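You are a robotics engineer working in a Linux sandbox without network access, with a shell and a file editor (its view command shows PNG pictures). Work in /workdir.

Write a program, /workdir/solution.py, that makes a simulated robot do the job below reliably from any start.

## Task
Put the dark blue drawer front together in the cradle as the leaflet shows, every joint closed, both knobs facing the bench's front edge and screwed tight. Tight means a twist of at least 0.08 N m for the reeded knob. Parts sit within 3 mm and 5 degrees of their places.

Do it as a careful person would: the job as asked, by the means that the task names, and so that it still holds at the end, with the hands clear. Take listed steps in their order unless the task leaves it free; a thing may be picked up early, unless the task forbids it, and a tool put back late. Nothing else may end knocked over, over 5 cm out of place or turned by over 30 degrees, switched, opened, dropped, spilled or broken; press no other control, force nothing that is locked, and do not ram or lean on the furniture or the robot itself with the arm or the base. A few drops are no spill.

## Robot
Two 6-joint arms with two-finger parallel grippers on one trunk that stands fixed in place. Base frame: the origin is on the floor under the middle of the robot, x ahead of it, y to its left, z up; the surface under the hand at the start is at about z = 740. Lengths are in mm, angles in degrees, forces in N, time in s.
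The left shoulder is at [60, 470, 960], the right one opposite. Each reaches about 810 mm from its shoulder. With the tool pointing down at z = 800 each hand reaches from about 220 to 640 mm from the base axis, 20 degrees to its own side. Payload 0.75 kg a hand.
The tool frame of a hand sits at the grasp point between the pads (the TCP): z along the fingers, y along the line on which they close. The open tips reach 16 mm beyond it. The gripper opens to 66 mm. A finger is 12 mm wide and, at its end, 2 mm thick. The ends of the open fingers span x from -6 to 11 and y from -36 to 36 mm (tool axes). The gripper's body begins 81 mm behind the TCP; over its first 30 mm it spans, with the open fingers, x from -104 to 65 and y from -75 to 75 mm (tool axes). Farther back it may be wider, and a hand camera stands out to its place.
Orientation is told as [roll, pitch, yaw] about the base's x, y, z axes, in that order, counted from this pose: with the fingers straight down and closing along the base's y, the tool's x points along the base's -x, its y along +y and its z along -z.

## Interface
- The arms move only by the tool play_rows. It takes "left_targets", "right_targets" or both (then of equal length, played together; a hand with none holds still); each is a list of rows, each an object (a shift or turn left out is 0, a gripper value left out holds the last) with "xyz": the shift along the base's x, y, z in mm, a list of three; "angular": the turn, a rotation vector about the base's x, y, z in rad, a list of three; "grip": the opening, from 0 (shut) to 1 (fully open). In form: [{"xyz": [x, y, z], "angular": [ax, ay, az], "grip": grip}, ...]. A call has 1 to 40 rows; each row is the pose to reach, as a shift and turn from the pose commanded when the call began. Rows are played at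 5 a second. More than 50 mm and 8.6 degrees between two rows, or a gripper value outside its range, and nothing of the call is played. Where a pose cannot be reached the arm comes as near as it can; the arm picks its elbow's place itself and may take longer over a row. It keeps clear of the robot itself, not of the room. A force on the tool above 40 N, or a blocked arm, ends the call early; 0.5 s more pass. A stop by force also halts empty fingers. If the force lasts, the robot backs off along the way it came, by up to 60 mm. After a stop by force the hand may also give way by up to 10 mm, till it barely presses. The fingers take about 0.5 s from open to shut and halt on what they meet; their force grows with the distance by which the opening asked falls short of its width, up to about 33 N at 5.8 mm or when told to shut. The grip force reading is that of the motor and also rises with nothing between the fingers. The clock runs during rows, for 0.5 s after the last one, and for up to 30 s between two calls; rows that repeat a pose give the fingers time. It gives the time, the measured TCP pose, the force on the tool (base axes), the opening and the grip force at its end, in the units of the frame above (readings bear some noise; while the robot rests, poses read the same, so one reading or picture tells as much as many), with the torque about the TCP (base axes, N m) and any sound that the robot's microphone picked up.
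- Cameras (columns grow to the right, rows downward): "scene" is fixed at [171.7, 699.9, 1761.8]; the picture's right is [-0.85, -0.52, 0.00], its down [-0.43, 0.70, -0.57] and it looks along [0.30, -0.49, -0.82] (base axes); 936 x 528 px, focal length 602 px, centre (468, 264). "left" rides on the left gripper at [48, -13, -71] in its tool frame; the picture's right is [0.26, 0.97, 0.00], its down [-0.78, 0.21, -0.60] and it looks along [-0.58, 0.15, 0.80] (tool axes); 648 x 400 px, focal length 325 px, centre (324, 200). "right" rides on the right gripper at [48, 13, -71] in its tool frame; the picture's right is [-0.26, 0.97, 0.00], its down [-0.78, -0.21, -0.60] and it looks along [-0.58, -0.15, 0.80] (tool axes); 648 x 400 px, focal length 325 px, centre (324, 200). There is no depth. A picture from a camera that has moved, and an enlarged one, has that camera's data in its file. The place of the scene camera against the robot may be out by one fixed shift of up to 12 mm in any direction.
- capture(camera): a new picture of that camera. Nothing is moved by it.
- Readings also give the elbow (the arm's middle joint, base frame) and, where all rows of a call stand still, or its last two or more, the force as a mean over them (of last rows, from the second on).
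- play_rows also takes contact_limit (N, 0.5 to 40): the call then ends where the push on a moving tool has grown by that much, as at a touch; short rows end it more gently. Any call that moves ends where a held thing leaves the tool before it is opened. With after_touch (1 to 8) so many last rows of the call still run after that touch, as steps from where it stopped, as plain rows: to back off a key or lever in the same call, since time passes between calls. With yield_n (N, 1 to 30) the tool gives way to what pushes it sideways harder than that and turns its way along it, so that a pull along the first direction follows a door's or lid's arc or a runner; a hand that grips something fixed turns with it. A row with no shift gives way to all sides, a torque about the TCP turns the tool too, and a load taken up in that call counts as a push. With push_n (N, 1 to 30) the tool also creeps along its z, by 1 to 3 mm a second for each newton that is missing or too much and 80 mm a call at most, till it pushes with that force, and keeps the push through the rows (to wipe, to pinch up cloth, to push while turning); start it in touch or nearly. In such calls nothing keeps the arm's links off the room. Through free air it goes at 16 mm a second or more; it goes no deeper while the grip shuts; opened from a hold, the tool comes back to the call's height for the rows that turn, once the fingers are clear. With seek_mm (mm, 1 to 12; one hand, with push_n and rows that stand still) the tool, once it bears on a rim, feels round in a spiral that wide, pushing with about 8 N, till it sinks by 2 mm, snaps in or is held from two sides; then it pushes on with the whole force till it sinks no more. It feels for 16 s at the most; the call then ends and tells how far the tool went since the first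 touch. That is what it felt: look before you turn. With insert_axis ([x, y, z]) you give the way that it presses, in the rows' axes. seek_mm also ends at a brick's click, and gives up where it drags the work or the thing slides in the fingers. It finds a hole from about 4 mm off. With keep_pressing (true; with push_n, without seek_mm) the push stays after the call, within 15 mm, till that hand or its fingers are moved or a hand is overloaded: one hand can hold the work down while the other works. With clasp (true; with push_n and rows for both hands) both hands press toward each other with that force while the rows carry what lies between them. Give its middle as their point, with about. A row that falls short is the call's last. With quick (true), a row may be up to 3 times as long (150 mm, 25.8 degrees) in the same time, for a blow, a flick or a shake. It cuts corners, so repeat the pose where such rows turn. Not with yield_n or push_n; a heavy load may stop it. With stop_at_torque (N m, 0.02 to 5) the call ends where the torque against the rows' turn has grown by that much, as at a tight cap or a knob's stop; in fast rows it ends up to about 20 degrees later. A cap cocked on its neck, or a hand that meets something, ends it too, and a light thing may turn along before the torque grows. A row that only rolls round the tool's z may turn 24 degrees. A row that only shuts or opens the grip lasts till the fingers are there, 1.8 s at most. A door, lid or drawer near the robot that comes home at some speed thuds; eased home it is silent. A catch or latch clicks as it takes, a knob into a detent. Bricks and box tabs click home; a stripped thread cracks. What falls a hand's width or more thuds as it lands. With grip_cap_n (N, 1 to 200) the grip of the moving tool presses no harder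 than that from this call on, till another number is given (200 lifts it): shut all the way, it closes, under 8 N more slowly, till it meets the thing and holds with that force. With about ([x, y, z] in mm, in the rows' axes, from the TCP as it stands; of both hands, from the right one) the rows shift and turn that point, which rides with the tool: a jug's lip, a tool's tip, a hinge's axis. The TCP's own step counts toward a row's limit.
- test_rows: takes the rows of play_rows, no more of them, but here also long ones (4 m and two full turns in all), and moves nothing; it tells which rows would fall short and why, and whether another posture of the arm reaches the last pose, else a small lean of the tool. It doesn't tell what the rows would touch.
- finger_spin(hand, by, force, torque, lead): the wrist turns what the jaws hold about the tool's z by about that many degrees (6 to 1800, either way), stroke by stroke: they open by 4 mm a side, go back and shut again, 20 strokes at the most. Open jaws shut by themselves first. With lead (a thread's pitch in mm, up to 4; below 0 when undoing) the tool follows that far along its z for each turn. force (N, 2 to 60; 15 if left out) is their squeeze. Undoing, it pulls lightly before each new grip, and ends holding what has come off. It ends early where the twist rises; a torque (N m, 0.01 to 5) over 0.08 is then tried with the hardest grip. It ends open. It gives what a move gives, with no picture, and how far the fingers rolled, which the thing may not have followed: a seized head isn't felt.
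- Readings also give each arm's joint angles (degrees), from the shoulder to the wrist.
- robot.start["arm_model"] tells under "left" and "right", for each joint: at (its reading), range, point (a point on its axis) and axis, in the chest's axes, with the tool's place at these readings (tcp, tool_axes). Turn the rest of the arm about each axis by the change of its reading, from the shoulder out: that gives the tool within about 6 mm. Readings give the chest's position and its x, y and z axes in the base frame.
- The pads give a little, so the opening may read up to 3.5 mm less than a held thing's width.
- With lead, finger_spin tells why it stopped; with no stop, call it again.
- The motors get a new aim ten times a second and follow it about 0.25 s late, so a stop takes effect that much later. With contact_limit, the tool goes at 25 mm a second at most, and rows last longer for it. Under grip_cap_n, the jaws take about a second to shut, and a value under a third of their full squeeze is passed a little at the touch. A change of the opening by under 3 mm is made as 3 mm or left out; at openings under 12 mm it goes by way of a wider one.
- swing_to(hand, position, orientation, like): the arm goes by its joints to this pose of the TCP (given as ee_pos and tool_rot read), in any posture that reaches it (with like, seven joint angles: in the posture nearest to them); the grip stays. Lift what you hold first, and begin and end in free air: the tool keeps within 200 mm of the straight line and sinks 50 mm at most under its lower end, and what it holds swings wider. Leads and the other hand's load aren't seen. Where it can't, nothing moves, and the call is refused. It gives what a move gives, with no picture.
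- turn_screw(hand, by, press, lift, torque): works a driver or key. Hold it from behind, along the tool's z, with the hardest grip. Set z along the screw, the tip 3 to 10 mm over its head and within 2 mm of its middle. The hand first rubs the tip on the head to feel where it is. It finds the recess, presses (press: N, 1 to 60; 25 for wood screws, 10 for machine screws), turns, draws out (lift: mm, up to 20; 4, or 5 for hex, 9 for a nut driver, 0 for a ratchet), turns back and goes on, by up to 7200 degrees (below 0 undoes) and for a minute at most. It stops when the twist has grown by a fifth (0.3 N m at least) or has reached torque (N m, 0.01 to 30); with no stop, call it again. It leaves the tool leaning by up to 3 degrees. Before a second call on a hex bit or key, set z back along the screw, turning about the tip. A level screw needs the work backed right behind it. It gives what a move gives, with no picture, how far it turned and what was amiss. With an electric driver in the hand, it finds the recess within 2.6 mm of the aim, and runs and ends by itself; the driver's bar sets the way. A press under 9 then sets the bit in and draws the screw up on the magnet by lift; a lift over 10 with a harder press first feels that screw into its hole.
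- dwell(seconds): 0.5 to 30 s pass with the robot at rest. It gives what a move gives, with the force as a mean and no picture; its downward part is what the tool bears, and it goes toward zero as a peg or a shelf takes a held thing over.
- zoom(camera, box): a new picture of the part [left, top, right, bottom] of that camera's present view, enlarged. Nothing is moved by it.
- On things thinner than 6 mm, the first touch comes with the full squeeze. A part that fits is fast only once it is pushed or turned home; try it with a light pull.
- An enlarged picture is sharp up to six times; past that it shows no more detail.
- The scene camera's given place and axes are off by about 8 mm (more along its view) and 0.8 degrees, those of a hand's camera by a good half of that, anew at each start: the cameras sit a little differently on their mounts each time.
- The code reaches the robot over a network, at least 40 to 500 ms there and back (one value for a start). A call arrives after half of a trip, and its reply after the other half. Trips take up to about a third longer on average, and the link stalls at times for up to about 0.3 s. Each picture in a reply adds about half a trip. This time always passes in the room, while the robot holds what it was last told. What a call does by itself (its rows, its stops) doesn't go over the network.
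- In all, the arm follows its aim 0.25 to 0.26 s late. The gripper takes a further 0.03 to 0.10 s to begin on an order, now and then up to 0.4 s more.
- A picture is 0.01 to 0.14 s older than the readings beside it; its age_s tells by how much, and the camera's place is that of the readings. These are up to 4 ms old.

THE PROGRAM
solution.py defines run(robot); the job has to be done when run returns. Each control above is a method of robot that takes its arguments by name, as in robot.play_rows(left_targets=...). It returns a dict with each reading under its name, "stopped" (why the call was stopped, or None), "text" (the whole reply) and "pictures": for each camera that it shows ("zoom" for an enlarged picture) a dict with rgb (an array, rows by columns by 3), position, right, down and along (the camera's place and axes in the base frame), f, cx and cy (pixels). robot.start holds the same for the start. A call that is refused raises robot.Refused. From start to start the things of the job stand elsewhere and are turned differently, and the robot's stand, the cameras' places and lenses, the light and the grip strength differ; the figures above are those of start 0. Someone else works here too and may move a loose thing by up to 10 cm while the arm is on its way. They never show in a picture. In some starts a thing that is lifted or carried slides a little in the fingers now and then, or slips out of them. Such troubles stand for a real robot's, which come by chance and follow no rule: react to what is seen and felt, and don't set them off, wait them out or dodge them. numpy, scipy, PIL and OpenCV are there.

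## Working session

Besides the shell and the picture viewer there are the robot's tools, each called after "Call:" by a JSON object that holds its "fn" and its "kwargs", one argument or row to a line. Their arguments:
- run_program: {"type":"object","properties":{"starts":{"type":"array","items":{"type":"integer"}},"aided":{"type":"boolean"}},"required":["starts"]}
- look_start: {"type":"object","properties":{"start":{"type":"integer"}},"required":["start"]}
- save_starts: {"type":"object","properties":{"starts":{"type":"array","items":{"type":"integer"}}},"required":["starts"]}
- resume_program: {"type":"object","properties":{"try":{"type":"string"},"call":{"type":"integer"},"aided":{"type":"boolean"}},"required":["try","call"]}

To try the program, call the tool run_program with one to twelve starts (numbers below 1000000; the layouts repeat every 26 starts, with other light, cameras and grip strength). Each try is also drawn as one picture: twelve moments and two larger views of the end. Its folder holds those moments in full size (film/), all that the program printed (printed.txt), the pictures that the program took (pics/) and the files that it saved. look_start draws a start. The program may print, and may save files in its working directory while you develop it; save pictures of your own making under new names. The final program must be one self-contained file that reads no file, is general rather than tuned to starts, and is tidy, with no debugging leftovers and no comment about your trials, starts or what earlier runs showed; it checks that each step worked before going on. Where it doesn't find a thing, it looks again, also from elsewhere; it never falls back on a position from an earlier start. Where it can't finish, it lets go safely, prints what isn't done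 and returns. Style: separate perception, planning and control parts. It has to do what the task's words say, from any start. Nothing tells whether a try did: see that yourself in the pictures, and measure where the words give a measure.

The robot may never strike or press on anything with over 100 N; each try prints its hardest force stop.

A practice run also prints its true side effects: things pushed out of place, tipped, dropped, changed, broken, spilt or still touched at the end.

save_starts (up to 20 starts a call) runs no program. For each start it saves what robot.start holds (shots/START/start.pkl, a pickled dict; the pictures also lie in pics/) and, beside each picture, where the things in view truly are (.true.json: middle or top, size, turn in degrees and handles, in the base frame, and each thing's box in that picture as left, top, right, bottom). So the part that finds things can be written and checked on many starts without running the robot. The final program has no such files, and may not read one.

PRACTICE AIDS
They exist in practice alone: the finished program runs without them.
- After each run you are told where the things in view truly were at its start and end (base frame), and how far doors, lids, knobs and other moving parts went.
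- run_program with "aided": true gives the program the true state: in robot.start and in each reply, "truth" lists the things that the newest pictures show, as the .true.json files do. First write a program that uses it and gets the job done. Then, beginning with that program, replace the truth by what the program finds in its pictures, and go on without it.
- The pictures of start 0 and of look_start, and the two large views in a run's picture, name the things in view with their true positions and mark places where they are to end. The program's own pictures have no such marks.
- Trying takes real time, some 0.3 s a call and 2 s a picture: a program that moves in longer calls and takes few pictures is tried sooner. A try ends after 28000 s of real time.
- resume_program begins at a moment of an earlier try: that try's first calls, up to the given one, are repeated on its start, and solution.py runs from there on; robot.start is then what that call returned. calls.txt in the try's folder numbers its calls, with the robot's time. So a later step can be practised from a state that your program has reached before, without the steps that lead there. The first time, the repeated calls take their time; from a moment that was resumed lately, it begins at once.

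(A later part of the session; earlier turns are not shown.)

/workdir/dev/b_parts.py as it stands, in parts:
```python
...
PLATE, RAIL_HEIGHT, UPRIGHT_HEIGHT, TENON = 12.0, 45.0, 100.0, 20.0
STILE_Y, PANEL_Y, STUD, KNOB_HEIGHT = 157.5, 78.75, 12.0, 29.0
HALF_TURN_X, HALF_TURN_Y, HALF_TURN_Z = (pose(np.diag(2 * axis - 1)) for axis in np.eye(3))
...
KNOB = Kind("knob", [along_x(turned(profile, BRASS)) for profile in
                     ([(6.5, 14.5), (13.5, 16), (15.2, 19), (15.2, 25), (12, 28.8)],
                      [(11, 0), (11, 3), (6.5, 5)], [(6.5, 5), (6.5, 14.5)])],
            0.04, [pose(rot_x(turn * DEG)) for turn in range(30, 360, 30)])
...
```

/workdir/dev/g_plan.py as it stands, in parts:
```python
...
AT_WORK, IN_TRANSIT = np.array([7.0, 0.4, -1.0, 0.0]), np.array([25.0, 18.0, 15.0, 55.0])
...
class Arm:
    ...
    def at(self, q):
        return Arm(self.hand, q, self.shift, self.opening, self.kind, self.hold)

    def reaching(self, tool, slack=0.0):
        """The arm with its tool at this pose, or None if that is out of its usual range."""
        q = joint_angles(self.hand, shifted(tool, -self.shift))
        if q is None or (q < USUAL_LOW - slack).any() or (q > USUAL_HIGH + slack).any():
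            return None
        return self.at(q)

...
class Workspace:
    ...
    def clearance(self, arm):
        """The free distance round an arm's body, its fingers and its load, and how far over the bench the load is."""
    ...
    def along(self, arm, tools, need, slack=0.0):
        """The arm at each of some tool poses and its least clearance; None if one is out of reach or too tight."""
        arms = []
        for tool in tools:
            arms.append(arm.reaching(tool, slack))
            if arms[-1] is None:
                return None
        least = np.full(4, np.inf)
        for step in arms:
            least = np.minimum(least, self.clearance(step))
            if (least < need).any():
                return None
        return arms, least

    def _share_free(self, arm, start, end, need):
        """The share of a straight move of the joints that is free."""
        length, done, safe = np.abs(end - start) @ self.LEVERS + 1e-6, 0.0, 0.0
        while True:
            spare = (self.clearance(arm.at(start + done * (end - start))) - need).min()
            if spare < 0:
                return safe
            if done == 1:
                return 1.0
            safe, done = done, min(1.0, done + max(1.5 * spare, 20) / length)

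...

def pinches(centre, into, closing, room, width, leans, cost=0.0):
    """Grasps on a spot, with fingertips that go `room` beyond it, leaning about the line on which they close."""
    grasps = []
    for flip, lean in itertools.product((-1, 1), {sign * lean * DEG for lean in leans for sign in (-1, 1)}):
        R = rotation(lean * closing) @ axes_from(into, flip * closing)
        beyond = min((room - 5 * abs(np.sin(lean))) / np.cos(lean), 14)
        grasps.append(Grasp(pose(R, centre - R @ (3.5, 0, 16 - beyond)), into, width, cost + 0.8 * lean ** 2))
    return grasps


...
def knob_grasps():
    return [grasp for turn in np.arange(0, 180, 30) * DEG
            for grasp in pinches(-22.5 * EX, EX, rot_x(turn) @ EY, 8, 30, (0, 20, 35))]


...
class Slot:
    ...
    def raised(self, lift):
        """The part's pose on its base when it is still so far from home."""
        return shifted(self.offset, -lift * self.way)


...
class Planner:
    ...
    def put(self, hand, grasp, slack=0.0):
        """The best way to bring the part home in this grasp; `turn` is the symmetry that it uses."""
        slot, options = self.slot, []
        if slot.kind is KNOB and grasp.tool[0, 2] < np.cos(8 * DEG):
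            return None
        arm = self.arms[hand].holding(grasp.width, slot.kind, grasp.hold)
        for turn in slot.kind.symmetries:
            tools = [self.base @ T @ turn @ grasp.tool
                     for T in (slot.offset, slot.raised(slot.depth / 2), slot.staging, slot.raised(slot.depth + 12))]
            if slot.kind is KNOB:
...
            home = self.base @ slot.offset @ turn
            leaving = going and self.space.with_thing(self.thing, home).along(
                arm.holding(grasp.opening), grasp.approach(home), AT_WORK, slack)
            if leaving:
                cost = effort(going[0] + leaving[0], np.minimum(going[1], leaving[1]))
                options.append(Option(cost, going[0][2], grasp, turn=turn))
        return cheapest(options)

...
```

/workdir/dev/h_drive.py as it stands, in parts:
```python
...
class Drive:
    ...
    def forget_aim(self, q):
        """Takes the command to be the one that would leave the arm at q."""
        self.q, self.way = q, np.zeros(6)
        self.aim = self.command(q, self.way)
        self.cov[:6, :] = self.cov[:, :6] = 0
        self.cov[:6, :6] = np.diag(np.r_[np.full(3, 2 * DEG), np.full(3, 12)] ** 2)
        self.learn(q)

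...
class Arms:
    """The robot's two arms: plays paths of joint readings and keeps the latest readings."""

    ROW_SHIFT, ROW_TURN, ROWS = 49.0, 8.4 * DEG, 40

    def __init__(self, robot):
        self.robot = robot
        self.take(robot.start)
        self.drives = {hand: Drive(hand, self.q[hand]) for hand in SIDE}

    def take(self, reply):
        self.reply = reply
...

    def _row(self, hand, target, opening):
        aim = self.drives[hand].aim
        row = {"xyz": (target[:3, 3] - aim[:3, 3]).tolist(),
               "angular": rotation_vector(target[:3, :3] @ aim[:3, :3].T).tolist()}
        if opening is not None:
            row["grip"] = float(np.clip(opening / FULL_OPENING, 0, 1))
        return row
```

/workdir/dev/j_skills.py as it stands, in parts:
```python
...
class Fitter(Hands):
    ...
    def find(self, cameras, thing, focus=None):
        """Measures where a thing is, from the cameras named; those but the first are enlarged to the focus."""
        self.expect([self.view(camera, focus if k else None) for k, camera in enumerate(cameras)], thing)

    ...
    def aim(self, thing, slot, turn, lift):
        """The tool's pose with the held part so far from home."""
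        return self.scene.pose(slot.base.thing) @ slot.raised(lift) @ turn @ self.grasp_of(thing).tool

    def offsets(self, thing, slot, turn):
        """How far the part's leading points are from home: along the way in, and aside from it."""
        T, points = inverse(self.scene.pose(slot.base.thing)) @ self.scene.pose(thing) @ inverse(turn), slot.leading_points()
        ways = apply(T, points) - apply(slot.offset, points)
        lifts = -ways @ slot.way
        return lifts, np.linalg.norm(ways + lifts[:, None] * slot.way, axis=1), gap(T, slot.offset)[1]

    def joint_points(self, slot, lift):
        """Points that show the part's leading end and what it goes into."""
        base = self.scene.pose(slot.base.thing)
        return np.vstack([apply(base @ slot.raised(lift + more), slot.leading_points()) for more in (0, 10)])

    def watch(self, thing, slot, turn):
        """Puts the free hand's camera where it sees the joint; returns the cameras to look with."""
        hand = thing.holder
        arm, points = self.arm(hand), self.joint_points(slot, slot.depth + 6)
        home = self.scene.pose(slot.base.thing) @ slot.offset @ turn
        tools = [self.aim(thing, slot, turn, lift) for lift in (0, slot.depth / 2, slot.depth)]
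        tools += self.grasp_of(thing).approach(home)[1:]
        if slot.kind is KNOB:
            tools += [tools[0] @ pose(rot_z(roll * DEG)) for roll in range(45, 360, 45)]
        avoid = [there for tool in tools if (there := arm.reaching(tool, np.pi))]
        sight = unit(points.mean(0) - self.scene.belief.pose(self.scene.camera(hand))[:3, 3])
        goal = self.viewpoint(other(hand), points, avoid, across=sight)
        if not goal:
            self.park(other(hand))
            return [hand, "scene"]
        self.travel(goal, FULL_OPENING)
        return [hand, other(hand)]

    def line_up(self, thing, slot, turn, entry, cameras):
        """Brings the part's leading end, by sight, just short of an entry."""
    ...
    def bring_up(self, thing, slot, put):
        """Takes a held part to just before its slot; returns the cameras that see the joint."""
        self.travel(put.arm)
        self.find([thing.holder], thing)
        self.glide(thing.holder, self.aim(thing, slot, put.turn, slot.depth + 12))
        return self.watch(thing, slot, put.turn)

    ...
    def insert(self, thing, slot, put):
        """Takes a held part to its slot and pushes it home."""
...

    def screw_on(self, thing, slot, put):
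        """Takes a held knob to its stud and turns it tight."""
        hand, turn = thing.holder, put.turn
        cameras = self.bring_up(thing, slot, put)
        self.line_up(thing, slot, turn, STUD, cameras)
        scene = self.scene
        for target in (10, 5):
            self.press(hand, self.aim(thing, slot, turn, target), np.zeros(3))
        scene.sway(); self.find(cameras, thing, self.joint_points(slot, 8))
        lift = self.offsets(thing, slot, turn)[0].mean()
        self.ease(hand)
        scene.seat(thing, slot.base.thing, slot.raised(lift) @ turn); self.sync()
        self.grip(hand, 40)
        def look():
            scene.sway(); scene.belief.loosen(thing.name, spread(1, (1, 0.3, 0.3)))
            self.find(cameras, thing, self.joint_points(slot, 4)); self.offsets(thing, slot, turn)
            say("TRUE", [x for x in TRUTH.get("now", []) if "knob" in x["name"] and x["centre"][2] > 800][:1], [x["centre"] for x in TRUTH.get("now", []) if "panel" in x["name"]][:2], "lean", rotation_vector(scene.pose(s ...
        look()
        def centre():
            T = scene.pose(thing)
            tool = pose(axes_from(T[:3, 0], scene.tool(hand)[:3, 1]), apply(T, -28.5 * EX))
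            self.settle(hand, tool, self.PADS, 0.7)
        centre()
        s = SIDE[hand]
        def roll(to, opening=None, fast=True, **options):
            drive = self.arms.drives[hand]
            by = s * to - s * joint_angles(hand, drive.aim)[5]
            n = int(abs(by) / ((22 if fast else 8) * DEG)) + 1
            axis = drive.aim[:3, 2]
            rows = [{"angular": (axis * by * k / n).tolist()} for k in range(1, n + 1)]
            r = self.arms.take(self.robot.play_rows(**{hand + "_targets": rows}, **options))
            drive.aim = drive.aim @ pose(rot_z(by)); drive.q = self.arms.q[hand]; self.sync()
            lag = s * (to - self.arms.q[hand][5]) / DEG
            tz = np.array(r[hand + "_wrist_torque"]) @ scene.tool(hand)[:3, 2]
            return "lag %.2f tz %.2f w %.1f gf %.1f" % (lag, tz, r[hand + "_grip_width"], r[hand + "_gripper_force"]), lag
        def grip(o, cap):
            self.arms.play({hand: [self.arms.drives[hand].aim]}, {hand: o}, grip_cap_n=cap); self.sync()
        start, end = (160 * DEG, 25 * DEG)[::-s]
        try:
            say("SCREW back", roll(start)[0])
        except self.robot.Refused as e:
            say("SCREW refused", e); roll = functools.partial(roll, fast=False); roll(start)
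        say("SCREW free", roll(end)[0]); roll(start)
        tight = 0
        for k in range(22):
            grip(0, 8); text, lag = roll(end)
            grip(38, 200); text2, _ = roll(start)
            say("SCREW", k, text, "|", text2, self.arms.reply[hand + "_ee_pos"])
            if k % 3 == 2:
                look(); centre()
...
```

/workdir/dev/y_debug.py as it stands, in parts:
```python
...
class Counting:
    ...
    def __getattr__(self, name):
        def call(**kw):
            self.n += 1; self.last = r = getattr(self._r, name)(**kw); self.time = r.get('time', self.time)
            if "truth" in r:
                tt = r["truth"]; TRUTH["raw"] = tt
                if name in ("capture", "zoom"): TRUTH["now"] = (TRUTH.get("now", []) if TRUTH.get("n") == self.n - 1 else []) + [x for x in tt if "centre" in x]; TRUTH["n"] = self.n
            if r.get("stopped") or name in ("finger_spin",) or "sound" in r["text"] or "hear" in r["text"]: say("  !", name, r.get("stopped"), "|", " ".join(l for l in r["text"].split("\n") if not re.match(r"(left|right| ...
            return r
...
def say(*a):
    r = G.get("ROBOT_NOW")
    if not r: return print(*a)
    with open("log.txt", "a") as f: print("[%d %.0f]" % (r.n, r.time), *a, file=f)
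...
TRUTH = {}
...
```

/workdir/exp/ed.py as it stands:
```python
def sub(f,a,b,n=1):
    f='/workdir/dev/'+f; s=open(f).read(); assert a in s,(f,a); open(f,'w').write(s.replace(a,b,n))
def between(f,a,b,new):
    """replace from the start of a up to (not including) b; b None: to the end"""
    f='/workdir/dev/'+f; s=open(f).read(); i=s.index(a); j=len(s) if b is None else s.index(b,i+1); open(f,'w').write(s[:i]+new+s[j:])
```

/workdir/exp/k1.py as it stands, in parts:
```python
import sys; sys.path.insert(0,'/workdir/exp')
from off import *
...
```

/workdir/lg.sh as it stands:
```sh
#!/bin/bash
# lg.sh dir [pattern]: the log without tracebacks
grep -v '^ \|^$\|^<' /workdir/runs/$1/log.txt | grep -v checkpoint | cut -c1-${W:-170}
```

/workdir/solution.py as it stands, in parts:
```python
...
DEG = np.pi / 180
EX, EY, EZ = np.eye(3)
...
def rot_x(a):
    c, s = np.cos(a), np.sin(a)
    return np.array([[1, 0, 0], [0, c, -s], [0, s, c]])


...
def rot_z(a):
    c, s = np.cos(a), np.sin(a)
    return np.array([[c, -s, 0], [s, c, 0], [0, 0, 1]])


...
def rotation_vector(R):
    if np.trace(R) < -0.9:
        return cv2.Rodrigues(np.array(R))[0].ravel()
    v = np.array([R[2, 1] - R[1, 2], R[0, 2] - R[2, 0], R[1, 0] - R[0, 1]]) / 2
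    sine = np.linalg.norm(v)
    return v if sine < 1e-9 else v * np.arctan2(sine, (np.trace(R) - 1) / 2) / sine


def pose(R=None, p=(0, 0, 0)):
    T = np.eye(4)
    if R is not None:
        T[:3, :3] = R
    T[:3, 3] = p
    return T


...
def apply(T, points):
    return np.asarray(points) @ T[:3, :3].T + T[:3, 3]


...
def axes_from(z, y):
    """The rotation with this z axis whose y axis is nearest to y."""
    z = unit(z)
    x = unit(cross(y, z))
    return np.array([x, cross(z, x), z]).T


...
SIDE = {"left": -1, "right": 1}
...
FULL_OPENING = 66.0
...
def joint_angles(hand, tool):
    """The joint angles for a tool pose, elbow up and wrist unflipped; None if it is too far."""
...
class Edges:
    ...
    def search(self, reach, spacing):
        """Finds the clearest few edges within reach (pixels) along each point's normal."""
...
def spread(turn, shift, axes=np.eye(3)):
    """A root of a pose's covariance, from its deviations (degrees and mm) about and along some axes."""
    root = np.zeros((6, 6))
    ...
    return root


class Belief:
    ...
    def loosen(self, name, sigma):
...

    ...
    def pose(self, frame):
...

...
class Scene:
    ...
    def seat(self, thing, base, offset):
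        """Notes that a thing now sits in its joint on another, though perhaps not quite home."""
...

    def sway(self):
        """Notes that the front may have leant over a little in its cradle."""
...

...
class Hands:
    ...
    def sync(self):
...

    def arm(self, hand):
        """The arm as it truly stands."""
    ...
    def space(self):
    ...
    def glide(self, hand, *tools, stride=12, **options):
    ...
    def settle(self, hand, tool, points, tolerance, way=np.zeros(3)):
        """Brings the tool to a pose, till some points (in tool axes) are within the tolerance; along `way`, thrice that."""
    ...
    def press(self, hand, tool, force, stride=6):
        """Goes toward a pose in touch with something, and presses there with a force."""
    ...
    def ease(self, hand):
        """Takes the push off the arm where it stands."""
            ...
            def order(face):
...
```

```bash
cd /workdir; W=330 ./lg.sh 014_start7 | sed "s/'//g; s/size: [^]]*\], //; s/, box: [^]]*\]//"
```

```text
[316 580] INSERT left knob left cost 1.2 q [  61.   42.  106. -114.   78.  151.]
[318 582]     look knob 16 d2.1/1.2 0/0 16/29 22/28   ERR [1.8 0.7 1.9]
[322 587]     look knob 16 d2.2/3.2 60/76 32/79 66/80   ERR [-0.5  0.   0.5]
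[322 587]     lift 26.8..28.3 aside 1.0 [-27.6  -0.8   0.3] rot [-0.4 -3.   1.1] F [-3.  6.  5.]
[326 591]     look knob 16 d0.3/0.2 55/73 70/81   ERR [-0.3  0.1  0.7]
[326 591]     lift 15.4..15.4 aside 0.4 [-15.4  -0.2  -0.3] rot [ 0.2  0.1 -0.1] F [-1.  2. -7.]
[330 594]     look knob 16 d0.3/0.7 47/65 65/77 66/79   ERR [-0.8  0.9  0.6]
[330 594]     lift 4.8..5.1 aside 0.7 [-4.9 -0.5  0.3] rot [0.5 0.5 0. ] F [-5.  8.  5.]
[334 598]     look knob 16 d0.7/5.2 48/62 58/82 59/81   ERR [-1.2  0.1  0.6]
[334 598]     lift 4.2..6.5 aside 0.6 [-5.3 -0.6 -0. ] rot [ 0.  -5.1 -0.8] F 
[334 598] TRUE [{name: reeded knob, centre: [496.0, 118.0, 844.0], yaw: 89.0, tilt: 97, foot_top_z: [826.0, 863.0]}] [[515.0, -39.0, 846.0], [514.0, 118.0, 846.0]] lean [ 0.  -1.6  0.4]
[336 601] SCREW back lag -0.33 tz 0.01 w 40.3 gf 0.0
[337 604] SCREW free lag 0.91 tz 0.00 w 40.3 gf 0.0
[342 613] SCREW 0 lag 0.53 tz 0.02 w 29.2 gf 8.2 | lag -0.89 tz -0.00 w 38.2 gf 0.0 [483.7, 132.3, 835.6]
[346 621] SCREW 1 lag 0.59 tz -0.02 w 29.5 gf 8.4 | lag -0.89 tz -0.00 w 38.2 gf 0.1 [484.7, 132.7, 835.8]
[350 628] SCREW 2 lag 0.83 tz -0.01 w 29.2 gf 6.1 | lag -0.84 tz -0.01 w 37.8 gf 0.0 [484.5, 132.8, 835.3]
[352 628]     look knob 16 d2.0/4.3 45/60 66/79 65/78   ERR [-1.9  1.   0.6]
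[352 628]     lift 3.2..3.8 aside 0.4 [-3.5  0.3  0.1] rot [-0.5 -0.9 -0.7] F 
[352 628] TRUE [{name: reeded knob, centre: [497.0, 118.0, 845.0], yaw: 91.0, tilt: 92, foot_top_z: [824.0, 866.0]}] [[514.0, -39.0, 846.0], [514.0, 118.0, 846.0]] lean [ 0.  -2.   0.4]
[358 639] SCREW 3 lag 0.36 tz -0.05 w 29.2 gf 9.2 | lag -0.31 tz 0.01 w 38.2 gf 0.1 [483.6, 132.1, 837.6]
[362 647] SCREW 4 lag 0.51 tz -0.02 w 29.2 gf 7.9 | lag -0.37 tz -0.02 w 38.2 gf 0.1 [484.0, 133.0, 837.5]
[366 655] SCREW 5 lag 0.48 tz 0.01 w 29.2 gf 8.5 | lag -0.65 tz -0.03 w 38.2 gf 0.0 [483.7, 133.1, 837.8]
[368 655]     look knob 16 d1.1/1.1 47/60 62/77 63/78   ERR [-0.8 -0.3  0.6]
[368 655]     lift 2.3..2.8 aside 1.1 [-2.5  0.8 -0.1] rot [-1.3 -0.3 -1. ] F 
[368 655] TRUE [{name: reeded knob, centre: [498.0, 120.0, 845.0], yaw: 97.0, tilt: 92, foot_top_z: [826.0, 864.0]}] [[514.0, -39.0, 846.0], [514.0, 120.0, 846.0]] lean [ 0.  -2.1  0.4]
[375 666] SCREW 6 lag 0.68 tz -0.00 w 29.2 gf 7.6 | lag -0.41 tz 0.04 w 38.2 gf 0.0 [483.1, 135.3, 836.4]
[379 674] SCREW 7 lag 0.76 tz -0.01 w 29.2 gf 8.4 | lag -0.58 tz -0.03 w 38.2 gf 0.1 [483.1, 134.7, 835.7]
[383 682] SCREW 8 lag 0.88 tz -0.08 w 29.2 gf 9.2 | lag -0.91 tz -0.01 w 38.2 gf 0.0 [483.3, 135.8, 835.4]
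[385 682]     look knob 16 d0.9/1.0 41/54 68/80 66/77   ERR [-0.6  0.6  0.8]
[385 682]     lift 1.6..1.8 aside 1.4 [-1.7  1.   0.1] rot [-1.9 -0.1 -0.3] F 
[385 682] TRUE [{name: reeded knob, centre: [498.0, 120.0, 845.0], yaw: -94.0, tilt: 92, foot_top_z: [824.0, 866.0]}] [[514.0, -38.0, 846.0], [514.0, 120.0, 846.0]] lean [ 0.  -2.4  0.4]
[388 684]     look knob 16 d0.0/0.2 44/55 66/79 67/79   ERR [-0.6  0.7  0.8]
[388 684]     lift 1.6..1.8 aside 1.4 [-1.7  1.   0.1] rot [-1.9 -0.1 -0.5] F 
[388 684] TRUE [{name: reeded knob, centre: [498.0, 120.0, 845.0], yaw: -94.0, tilt: 92, foot_top_z: [824.0, 866.0]}] [[514.0, -38.0, 846.0], [514.0, 120.0, 846.0]] lean [ 0.  -2.4  0.4]
[390 687] SCREW hard 1 lag -0.28 tz 0.06 w 28.4 gf 32.8
[391 688] SCREW hard 2 lag 0.22 tz -0.06 w 28.4 gf 32.8
[392 690] SCREW hard 3 lag 0.32 tz -0.04 w 28.4 gf 32.5
[393 690] SCREW hard 4 lag 0.14 tz -0.06 w 28.4 gf 32.9
[394 692] SCREW hard 5 lag -0.13 tz -0.04 w 28.4 gf 33.4
[395 693] SCREW hard 6 lag 0.07 tz -0.10 w 28.4 gf 32.8
[396 694] SCREW hard 7 lag 0.43 tz -0.09 w 28.4 gf 33.0
[397 695] SCREW hard 8 lag 0.11 tz -0.06 w 28.4 gf 32.6
[398 696] SCREW hard 9 lag 0.10 tz -0.04 w 28.4 gf 33.0
[399 697] SCREW hard 10 lag -0.01 tz -0.06 w 28.4 gf 32.5
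[400 698] SCREW hard 11 lag 0.29 tz -0.06 w 28.4 gf 32.8
[401 699] SCREW hard 12 lag 0.10 tz -0.05 w 28.4 gf 32.7
[402 700] SCREW hard 13 lag 0.16 tz -0.06 w 28.4 gf 33.1
[403 701] SCREW hard 14 lag -0.16 tz -0.09 w 28.4 gf 33.2
[404 702] SCREW hard 15 lag 0.40 tz -0.03 w 28.4 gf 33.3
[405 703] SCREW hard 16 lag 0.42 tz -0.08 w 28.4 gf 33.5
[406 704] SCREW hard 17 lag -0.09 tz -0.02 w 28.4 gf 33.2
[407 706] SCREW hard 18 lag 0.02 tz -0.07 w 28.4 gf 33.4
[408 707] SCREW hard 19 lag 0.47 tz -0.07 w 28.4 gf 32.8
[409 708] SCREW hard 20 lag 0.22 tz -0.05 w 28.4 gf 33.4
[410 709] SCREW hard 21 lag 0.32 tz -0.10 w 28.4 gf 33.4
[411 710] SCREW hard 22 lag 0.11 tz -0.03 w 28.4 gf 32.8
[412 711] SCREW hard 23 lag 0.20 tz -0.09 w 28.4 gf 33.1
[413 712] SCREW hard 24 lag -0.06 tz -0.03 w 28.4 gf 33.0
[416 713]     look knob 16 d1.1/1.6 30/53 67/89 66/89   ERR [-0.5 -0.6  0.4]
[416 713]     lift 1.9..2.6 aside 0.8 [-2.3  0.   0.2] rot [-2.   0.7  0.9] F 
[416 713] TRUE [{name: reeded knob, centre: [500.0, 120.0, 846.0], yaw: -90.0, tilt: 91, foot_top_z: [825.0, 866.0]}] [[516.0, -38.0, 846.0], [515.0, 120.0, 846.0]] lean [ 0.  -1.4  0.4]
[416 713] Traceback (most recent call last):
NotImplementedError: knob
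```

```bash
cd /workdir; python3 - <<'E'
import sys; sys.path.insert(0,'/workdir/exp')
from ed import *
sub('b_parts.py','STILE_Y, PANEL_Y, STUD, KNOB_HEIGHT = 157.5, 78.75, 12.0, 29.0','STILE_Y, PANEL_Y, STUD, THREAD = 157.5, 78.75, 12.0, 5.0')
sub('g_plan.py','def pinches(centre, into, closing, room, width, leans, cost=0.0):','def pinches(centre, into, closing, room, width, leans, cost=0.0, off_axis=3.5):')
sub('g_plan.py','R @ (3.5, 0, 16 - beyond)','R @ (off_axis, 0, 16 - beyond)')
sub('g_plan.py','''pinches(-22.5 * EX, EX, rot_x(turn) @ EY, 8, 30, (0, 20, 35))]''','''pinches(-22 * EX, EX, rot_x(turn) @ EY, 9, 30, (0, 20, 35), off_axis=0)]''')
sub('g_plan.py','''            if slot.kind is KNOB:
                tools += [tools[0] @ pose(rot_z(roll * DEG)) for roll in (-90, -45, 45, 90)]
            going = self.space.along(arm, tools, AT_WORK - (0, 0, np.inf, 0), slack)
''','''            if slot.kind is KNOB:
                tools += [tools[0] @ pose(rot_z(roll * DEG)) for roll in (45, 90)]
            going = self.space.along(arm, tools, AT_WORK - (0, 0, np.inf, 0), slack)
''')
sub('g_plan.py','''        """The arm at each of some tool poses and its least clearance; None if one is out of reach or too tight."""
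        arms = []
        for tool in tools:
            arms.append(arm.reaching(tool, slack))
            if arms[-1] is None:
                return None
''','''        """The arm at each of some tool poses and its least clearance; None if one is out of reach or too tight."""
        arms = []
        for tool in tools:
            arms.append(arm.reaching(tool, slack))
            if arms[-1] is None or np.abs(arms[-1].q - arms[0].q).max() > 2:
                return None
''')
sub('g_plan.py','if slot.kind is KNOB and grasp.tool[0, 2] < np.cos(8 * DEG):','if slot.kind is KNOB and grasp.tool[0, 2] < np.cos(14 * DEG):')
sub('g_plan.py','''    def _share_free(''','''    def stroke(self, arm):
        """The angles of the last joint between which the hand can roll freely, in the clockwise order."""
        ends = []
        for step in np.array([-1, 1]) * SIDE[arm.hand] * 6 * DEG:
            q = arm.q
            while abs(q[5] + step) < 168 * DEG and self.clearance(arm.at(q + step * np.eye(6)[5]))[0] > AT_WORK[0] + 3:
                q = q + step * np.eye(6)[5]
            ends.append(q[5])
        return ends

    def _share_free(''')
sub('h_drive.py','''    def _row(self''','''    def twist(self, hand, moves, squeeze):
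        """Makes some moves, each an opening and then an angle of the last joint; returns the torque at the end."""
        drive, rows, rolled = self.drives[hand], [], 0.0
        start = joint_angles(hand, drive.aim)[5]
        for opening, angle in moves:
            goal = SIDE[hand] * (angle - start)
            rows += [{"angular": (roll * drive.aim[:3, 2]).tolist(), "grip": opening / FULL_OPENING}
                     for roll in np.linspace(rolled, goal, int(abs(goal - rolled) / self.ROW_ROLL) + 2)]
            rolled = goal
        reply = self.take(self.robot.play_rows(**{hand + "_targets": rows}, grip_cap_n=squeeze))
        drive.aim, drive.q = drive.aim @ pose(rot_z(rolled)), self.q[hand]
        if reply["stopped"]:
            drive.forget_aim(self.q[hand])
        return -np.dot(reply[hand + "_wrist_torque"], drive.aim[:3, 2])

    def _row(self''')
sub('h_drive.py','ROW_SHIFT, ROW_TURN, ROWS = 49.0, 8.4 * DEG, 40','ROW_SHIFT, ROW_TURN, ROW_ROLL, ROWS = 49.0, 8.4 * DEG, 23 * DEG, 40')
between('j_skills.py','    def screw_on',None,'''    def screw_on(self, thing, slot, put):
        """Takes a held knob to its stud and turns it tight."""
        hand, turn, scene = thing.holder, put.turn, self.scene
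        cameras = self.bring_up(thing, slot, put)
        self.line_up(thing, slot, turn, STUD, cameras)
        for target in (10, 4):
            self.press(hand, self.aim(thing, slot, turn, target), np.zeros(3))
        self.glide(hand, *(self.aim(thing, slot, pose(rot_x(roll * DEG)) @ turn, 4) for roll in (30, 60, 90)), stride=25, free=False)
        self.ease(hand)
        scene.seat(thing, slot.base.thing, slot.raised(THREAD)); self.sync()
        self.grip(hand, 40)
        def look():
            scene.sway(); scene.belief.loosen(thing.name, spread((0, 1, 1), (1, 0.3, 0.3)))
            self.find(cameras, thing, self.joint_points(slot, 4)); self.offsets(thing, slot, np.eye(4))
            say("TRUE", [(x["centre"], x["tilt"]) for x in TRUTH.get("now", []) if "knob" in x["name"] and x["centre"][2] > 800][:1], [x["centre"] for x in TRUTH.get("now", []) if "panel" in x["name"]][:2], "lean", rotation_vector(scene.pose(slot.base.thing)[:3, :3]) / DEG)
        def centre():
            T = scene.pose(thing)
            tool = pose(axes_from(scene.pose(slot.base.thing)[:3, 0], scene.tool(hand)[:3, 1]), apply(T, -28.5 * EX))
            self.settle(hand, tool, self.PADS, 0.9)
        look(); centre()
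        start, end = self.space().stroke(self.arm(hand))
        say("SCREW range", start / DEG, end / DEG)
        tight = 0
        for k in range(30):
            torque = self.arms.twist(hand, [(38, start), (0, end)], 8); self.sync()
            say("SCREW", k, "%.2f" % torque, self.arms.opening[hand], self.arms.reply[hand + "_gripper_force"], self.arms.reply[hand + "_ee_pos"], "lag %.2f" % ((end - self.arms.q[hand][5]) / DEG))
            tight = tight + 1 if torque > 0.13 else 0
            if tight == 3:
                break
            if k % 6 == 5:
                self.grip(hand, 38); look(); centre()
        self.grip(hand, 38); look(); centre()
        self.arms.twist(hand, [(38, start)], 200)
        for k in range(1, 40):
            to = start + SIDE[hand] * 1.5 * k * DEG
            torque = self.arms.twist(hand, [(0, to)], 200); self.sync()
            say("SCREW hard", k, "%.2f" % torque, "lag %.2f" % ((to - self.arms.q[hand][5]) / DEG))
            if torque > 1.2:
                break
        self.grip(hand, 38); look()
        raise NotImplementedError("knob")
''')
sub('y_debug.py','''or "sound" in r["text"] or "hear" in r["text"]:''','''or re.search("sound|hear|crack|click|thud", r["text"]):''')
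E
grep -n KNOB_HEIGHT dev/*.py; ./b.sh dev/[a-z]_*.py; python3 -c "import runpy; runpy.run_path('solution.py')"
```

```text
(no output)
```

Call:
{"fn": "resume_program", "kwargs": {
  "try": "runs/012_start7",
  "call": 316,
  "aided": true
}}

```text
start 7: the program ran to its end; ended at 762 s after 94 calls; force stops 0; side effects: none; picture: runs/015_start7/film.png
truly, at the start (base frame, mm): frame rail middle [435.0, 2.0, 762.0], turned -91.0 degrees; frame rail middle [366.0, 43.0, 750.0], turned -91.0 degrees; frame stile middle [388.0, 325.0, 750.0], turned -6.0 degrees; frame muntin middle [461.0, 335.0, 750.0], turned -4.0 degrees; frame stile middle [552.0, 333.0, 750.0], turned 13.0 degrees; infill panel middle [415.0, -263.0, 764.0], turned -90.0 degrees; infill panel middle [577.0, -331.0, 759.0], turned -177.0 degrees; reeded knob middle [393.0, 538.0, 754.0], turned 125.0 degrees; reeded knob middle [420.0, -408.0, 754.0], turned 89.0 degrees
truly, at the end (base frame, mm): frame rail middle [521.0, 39.0, 775.0], turned -90.0 degrees; frame rail middle [508.0, 39.0, 920.0], turned -90.0 degrees; frame stile middle [515.0, -119.0, 847.0], turned 90.0 degrees; frame muntin middle [515.0, 39.0, 847.0], turned -90.0 degrees; frame stile middle [515.0, 196.0, 847.0], turned -90.0 degrees; infill panel middle [509.0, -41.0, 846.0], turned -90.0 degrees; infill panel middle [509.0, 117.0, 846.0], turned -90.0 degrees; reeded knob middle [496.0, 117.0, 844.0], turned 92.0 degrees; reeded knob middle [420.0, -408.0, 754.0], turned 89.0 degrees; leaflet middle [786.0, 353.0, 873.0], turned -78.0 degrees
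resumed /workdir/runs/014_start7/state0316_t579.80.pkl
NotImplementedError: knob
```

```bash
cd /workdir; W=230 ./lg.sh 015_start7 | grep -v ' look ' | sed "s/'//g; s/SCREW //"
```

```text
[316 580] INSERT left knob left cost 0.6 q [  61.   42.  106. -116.   78.  122.]
[322 589]     lift 22.8..23.8 aside 2.5 [-23.3   0.8   2.3] rot [-0.3 -1.9 -0.7] F [-3.  3.  5.]
[326 593]     lift 15.8..16.0 aside 0.5 [-15.9  -0.1  -0.4] rot [ 0.  -0.3 -0.1] F [  4.  -9. -10.]
[333 603]     lift 3.4..3.7 aside 0.4 [-3.5 -0.3 -0.1] rot [-0.   0.3  0.5] F 
[333 603] TRUE [([498.0, 119.0, 846.0], 91)] [[516.0, -39.0, 846.0], [516.0, 119.0, 846.0]] lean [ 0.  -0.7  0.4]
[335 606] range 167.1083907519868 17.108390751986786
[336 611] 0 0.03 29.2 8.7 [484.6, 131.9, 839.5] lag -1.13
[337 616] 1 0.03 29.2 8.3 [484.9, 133.0, 840.5] lag -1.25
[338 621] 2 -0.01 29.2 7.7 [484.3, 132.3, 840.8] lag -1.18
[339 626] 3 0.07 29.2 8.3 [484.5, 131.6, 841.9] lag -0.87
[340 631] 4 0.02 29.2 7.6 [484.3, 131.0, 843.0] lag -1.26
[341 636] 5 0.00 29.2 8.6 [484.4, 130.6, 843.2] lag -0.89
[344 638]     lift 1.8..2.2 aside 0.6 [-2.   0.5 -0.1] rot [-0.   0.6  0.2] F 
[344 638] TRUE [([500.0, 120.0, 846.0], 90)] [[516.0, -37.0, 846.0], [515.0, 120.0, 846.0]] lean [ 0.1 -0.6  0.4]
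[347 646] 6 0.01 29.2 6.9 [486.7, 130.9, 839.5] lag -0.41
[348 653] 7 0.05 29.2 8.1 [486.3, 130.8, 839.7] lag 0.06
[349 658] 8 0.04 29.2 7.7 [486.7, 131.2, 840.0] lag -0.33
[350 664] 9 0.04 29.2 9.0 [486.6, 131.4, 840.0] lag -0.49
[351 669] 10 0.03 29.2 8.5 [486.1, 131.9, 840.5] lag -0.54
[352 674] 11 0.03 29.2 7.9 [485.9, 131.0, 839.2] lag -0.14
[355 675]     lift -0.4..-0.0 aside 1.2 [ 0.2 -1.2 -0.2] rot [-0.   0.3  0.7] F 
[355 675] TRUE [([501.0, 117.0, 845.0], 92)] [[514.0, -39.0, 846.0], [514.0, 117.0, 846.0]] lean [ 0.1 -1.7  0.4]
[358 683] 12 -0.01 29.2 7.9 [487.2, 131.0, 838.8] lag -0.69
[359 689] 13 0.14 29.5 5.9 [486.7, 130.7, 839.3] lag -0.87
[360 694] 14 0.14 29.5 7.4 [486.9, 130.5, 841.0] lag -1.02
[361 700] 15 0.16 29.5 5.4 [487.1, 129.8, 842.1] lag -1.00
[364 701]     lift -0.8..-0.5 aside 0.3 [ 0.7 -0.2  0. ] rot [-0.2  0.6  0.1] F 
[364 701] TRUE [([503.0, 119.0, 846.0], 90)] [[516.0, -39.0, 846.0], [515.0, 119.0, 846.0]] lean [ 0.1 -0.7  0.4]
[368 708] hard 1 0.28 lag -1.00
[369 710] hard 2 0.37 lag -1.32
[370 711] hard 3 0.45 lag -1.71
[371 712] hard 4 0.47 lag -1.77
[372 714] hard 5 0.51 lag -2.05
[373 715] hard 6 0.54 lag -2.02
[374 716] hard 7 0.62 lag -2.46
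[375 718] hard 8 0.62 lag -2.32
[376 719] hard 9 0.64 lag -2.38
[377 720] hard 10 0.66 lag -2.58
[378 721] hard 11 0.55 lag -2.05
[379 722] hard 12 0.49 lag -1.95
[380 724] hard 13 0.54 lag -2.10
[381 725] hard 14 0.29 lag -1.11
[382 726] hard 15 0.38 lag -1.50
[383 728] hard 16 0.39 lag -1.16
[384 729] hard 17 0.42 lag -1.57
[385 730] hard 18 0.44 lag -1.95
[386 732] hard 19 0.47 lag -2.03
[387 733] hard 20 0.45 lag -1.77
[388 734] hard 21 0.55 lag -1.83
[389 736] hard 22 0.18 lag -1.09
[390 737] hard 23 0.52 lag -2.29
[391 738] hard 24 0.76 lag -2.61
[392 739] hard 25 0.46 lag -1.99
[393 740] hard 26 0.44 lag -1.80
[394 742] hard 27 0.23 lag -1.33
[395 743] hard 28 0.30 lag -1.41
[396 744] hard 29 0.13 lag -0.68
[397 746] hard 30 0.39 lag -1.76
[398 747] hard 31 0.57 lag -2.27
[399 748] hard 32 0.34 lag -2.04
[400 749] hard 33 0.30 lag -1.13
[401 751] hard 34 0.10 lag -0.55
[402 752] hard 35 0.14 lag -0.74
[403 753] hard 36 0.15 lag -0.98
[404 754] hard 37 0.14 lag -0.70
[405 756] hard 38 0.16 lag -0.91
[406 758]   ! play_rows stopped in row 2 (left hand): the held thing left the tool; the commanded pose is now the measured one | stopped in row 2 (left hand): the held thing left the tool; the commanded pose is now the measured on
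[406 758] hard 39 -0.00 lag -0.20
[409 759]     lift -1.3..-0.2 aside 1.1 [ 0.7 -0.9  0.5] rot [-0.2 -0.5  2.4] F 
[409 759] TRUE [([496.0, 117.0, 844.0], 95)] [[509.0, -41.0, 846.0], [509.0, 117.0, 846.0]] lean [ 0.1 -5.2  0.4]
[409 759] Traceback (most recent call last):
NotImplementedError: knob
```

```bash
cd /workdir; ls; wc -l dev/*.py; cat b.sh; ls runs | tail -20
```

```text
b.sh
br.sh
dev
exp
lg.sh
mont.py
pics
runs
shots
solution.py
start0
   253 dev/a_geom.py
   129 dev/b_parts.py
   171 dev/c_edges.py
   277 dev/d_belief.py
   139 dev/e_search.py
   369 dev/f_scene.py
   500 dev/g_plan.py
   147 dev/h_drive.py
   231 dev/i_hands.py
   228 dev/j_skills.py
   104 dev/k_job.py
   126 dev/y_debug.py
    13 dev/z_run.py
  2687 total
#!/bin/bash
cat "$@" > /workdir/solution.py
006_start7
007_start3
008_start0
009_start0
009_start1
009_start12
009_start4
010_start20
010_start3
011_start3
011_start5
011_start7
011_start8
012_start3
012_start5
012_start7
012_start8
013_start7
014_start7
015_start7
```

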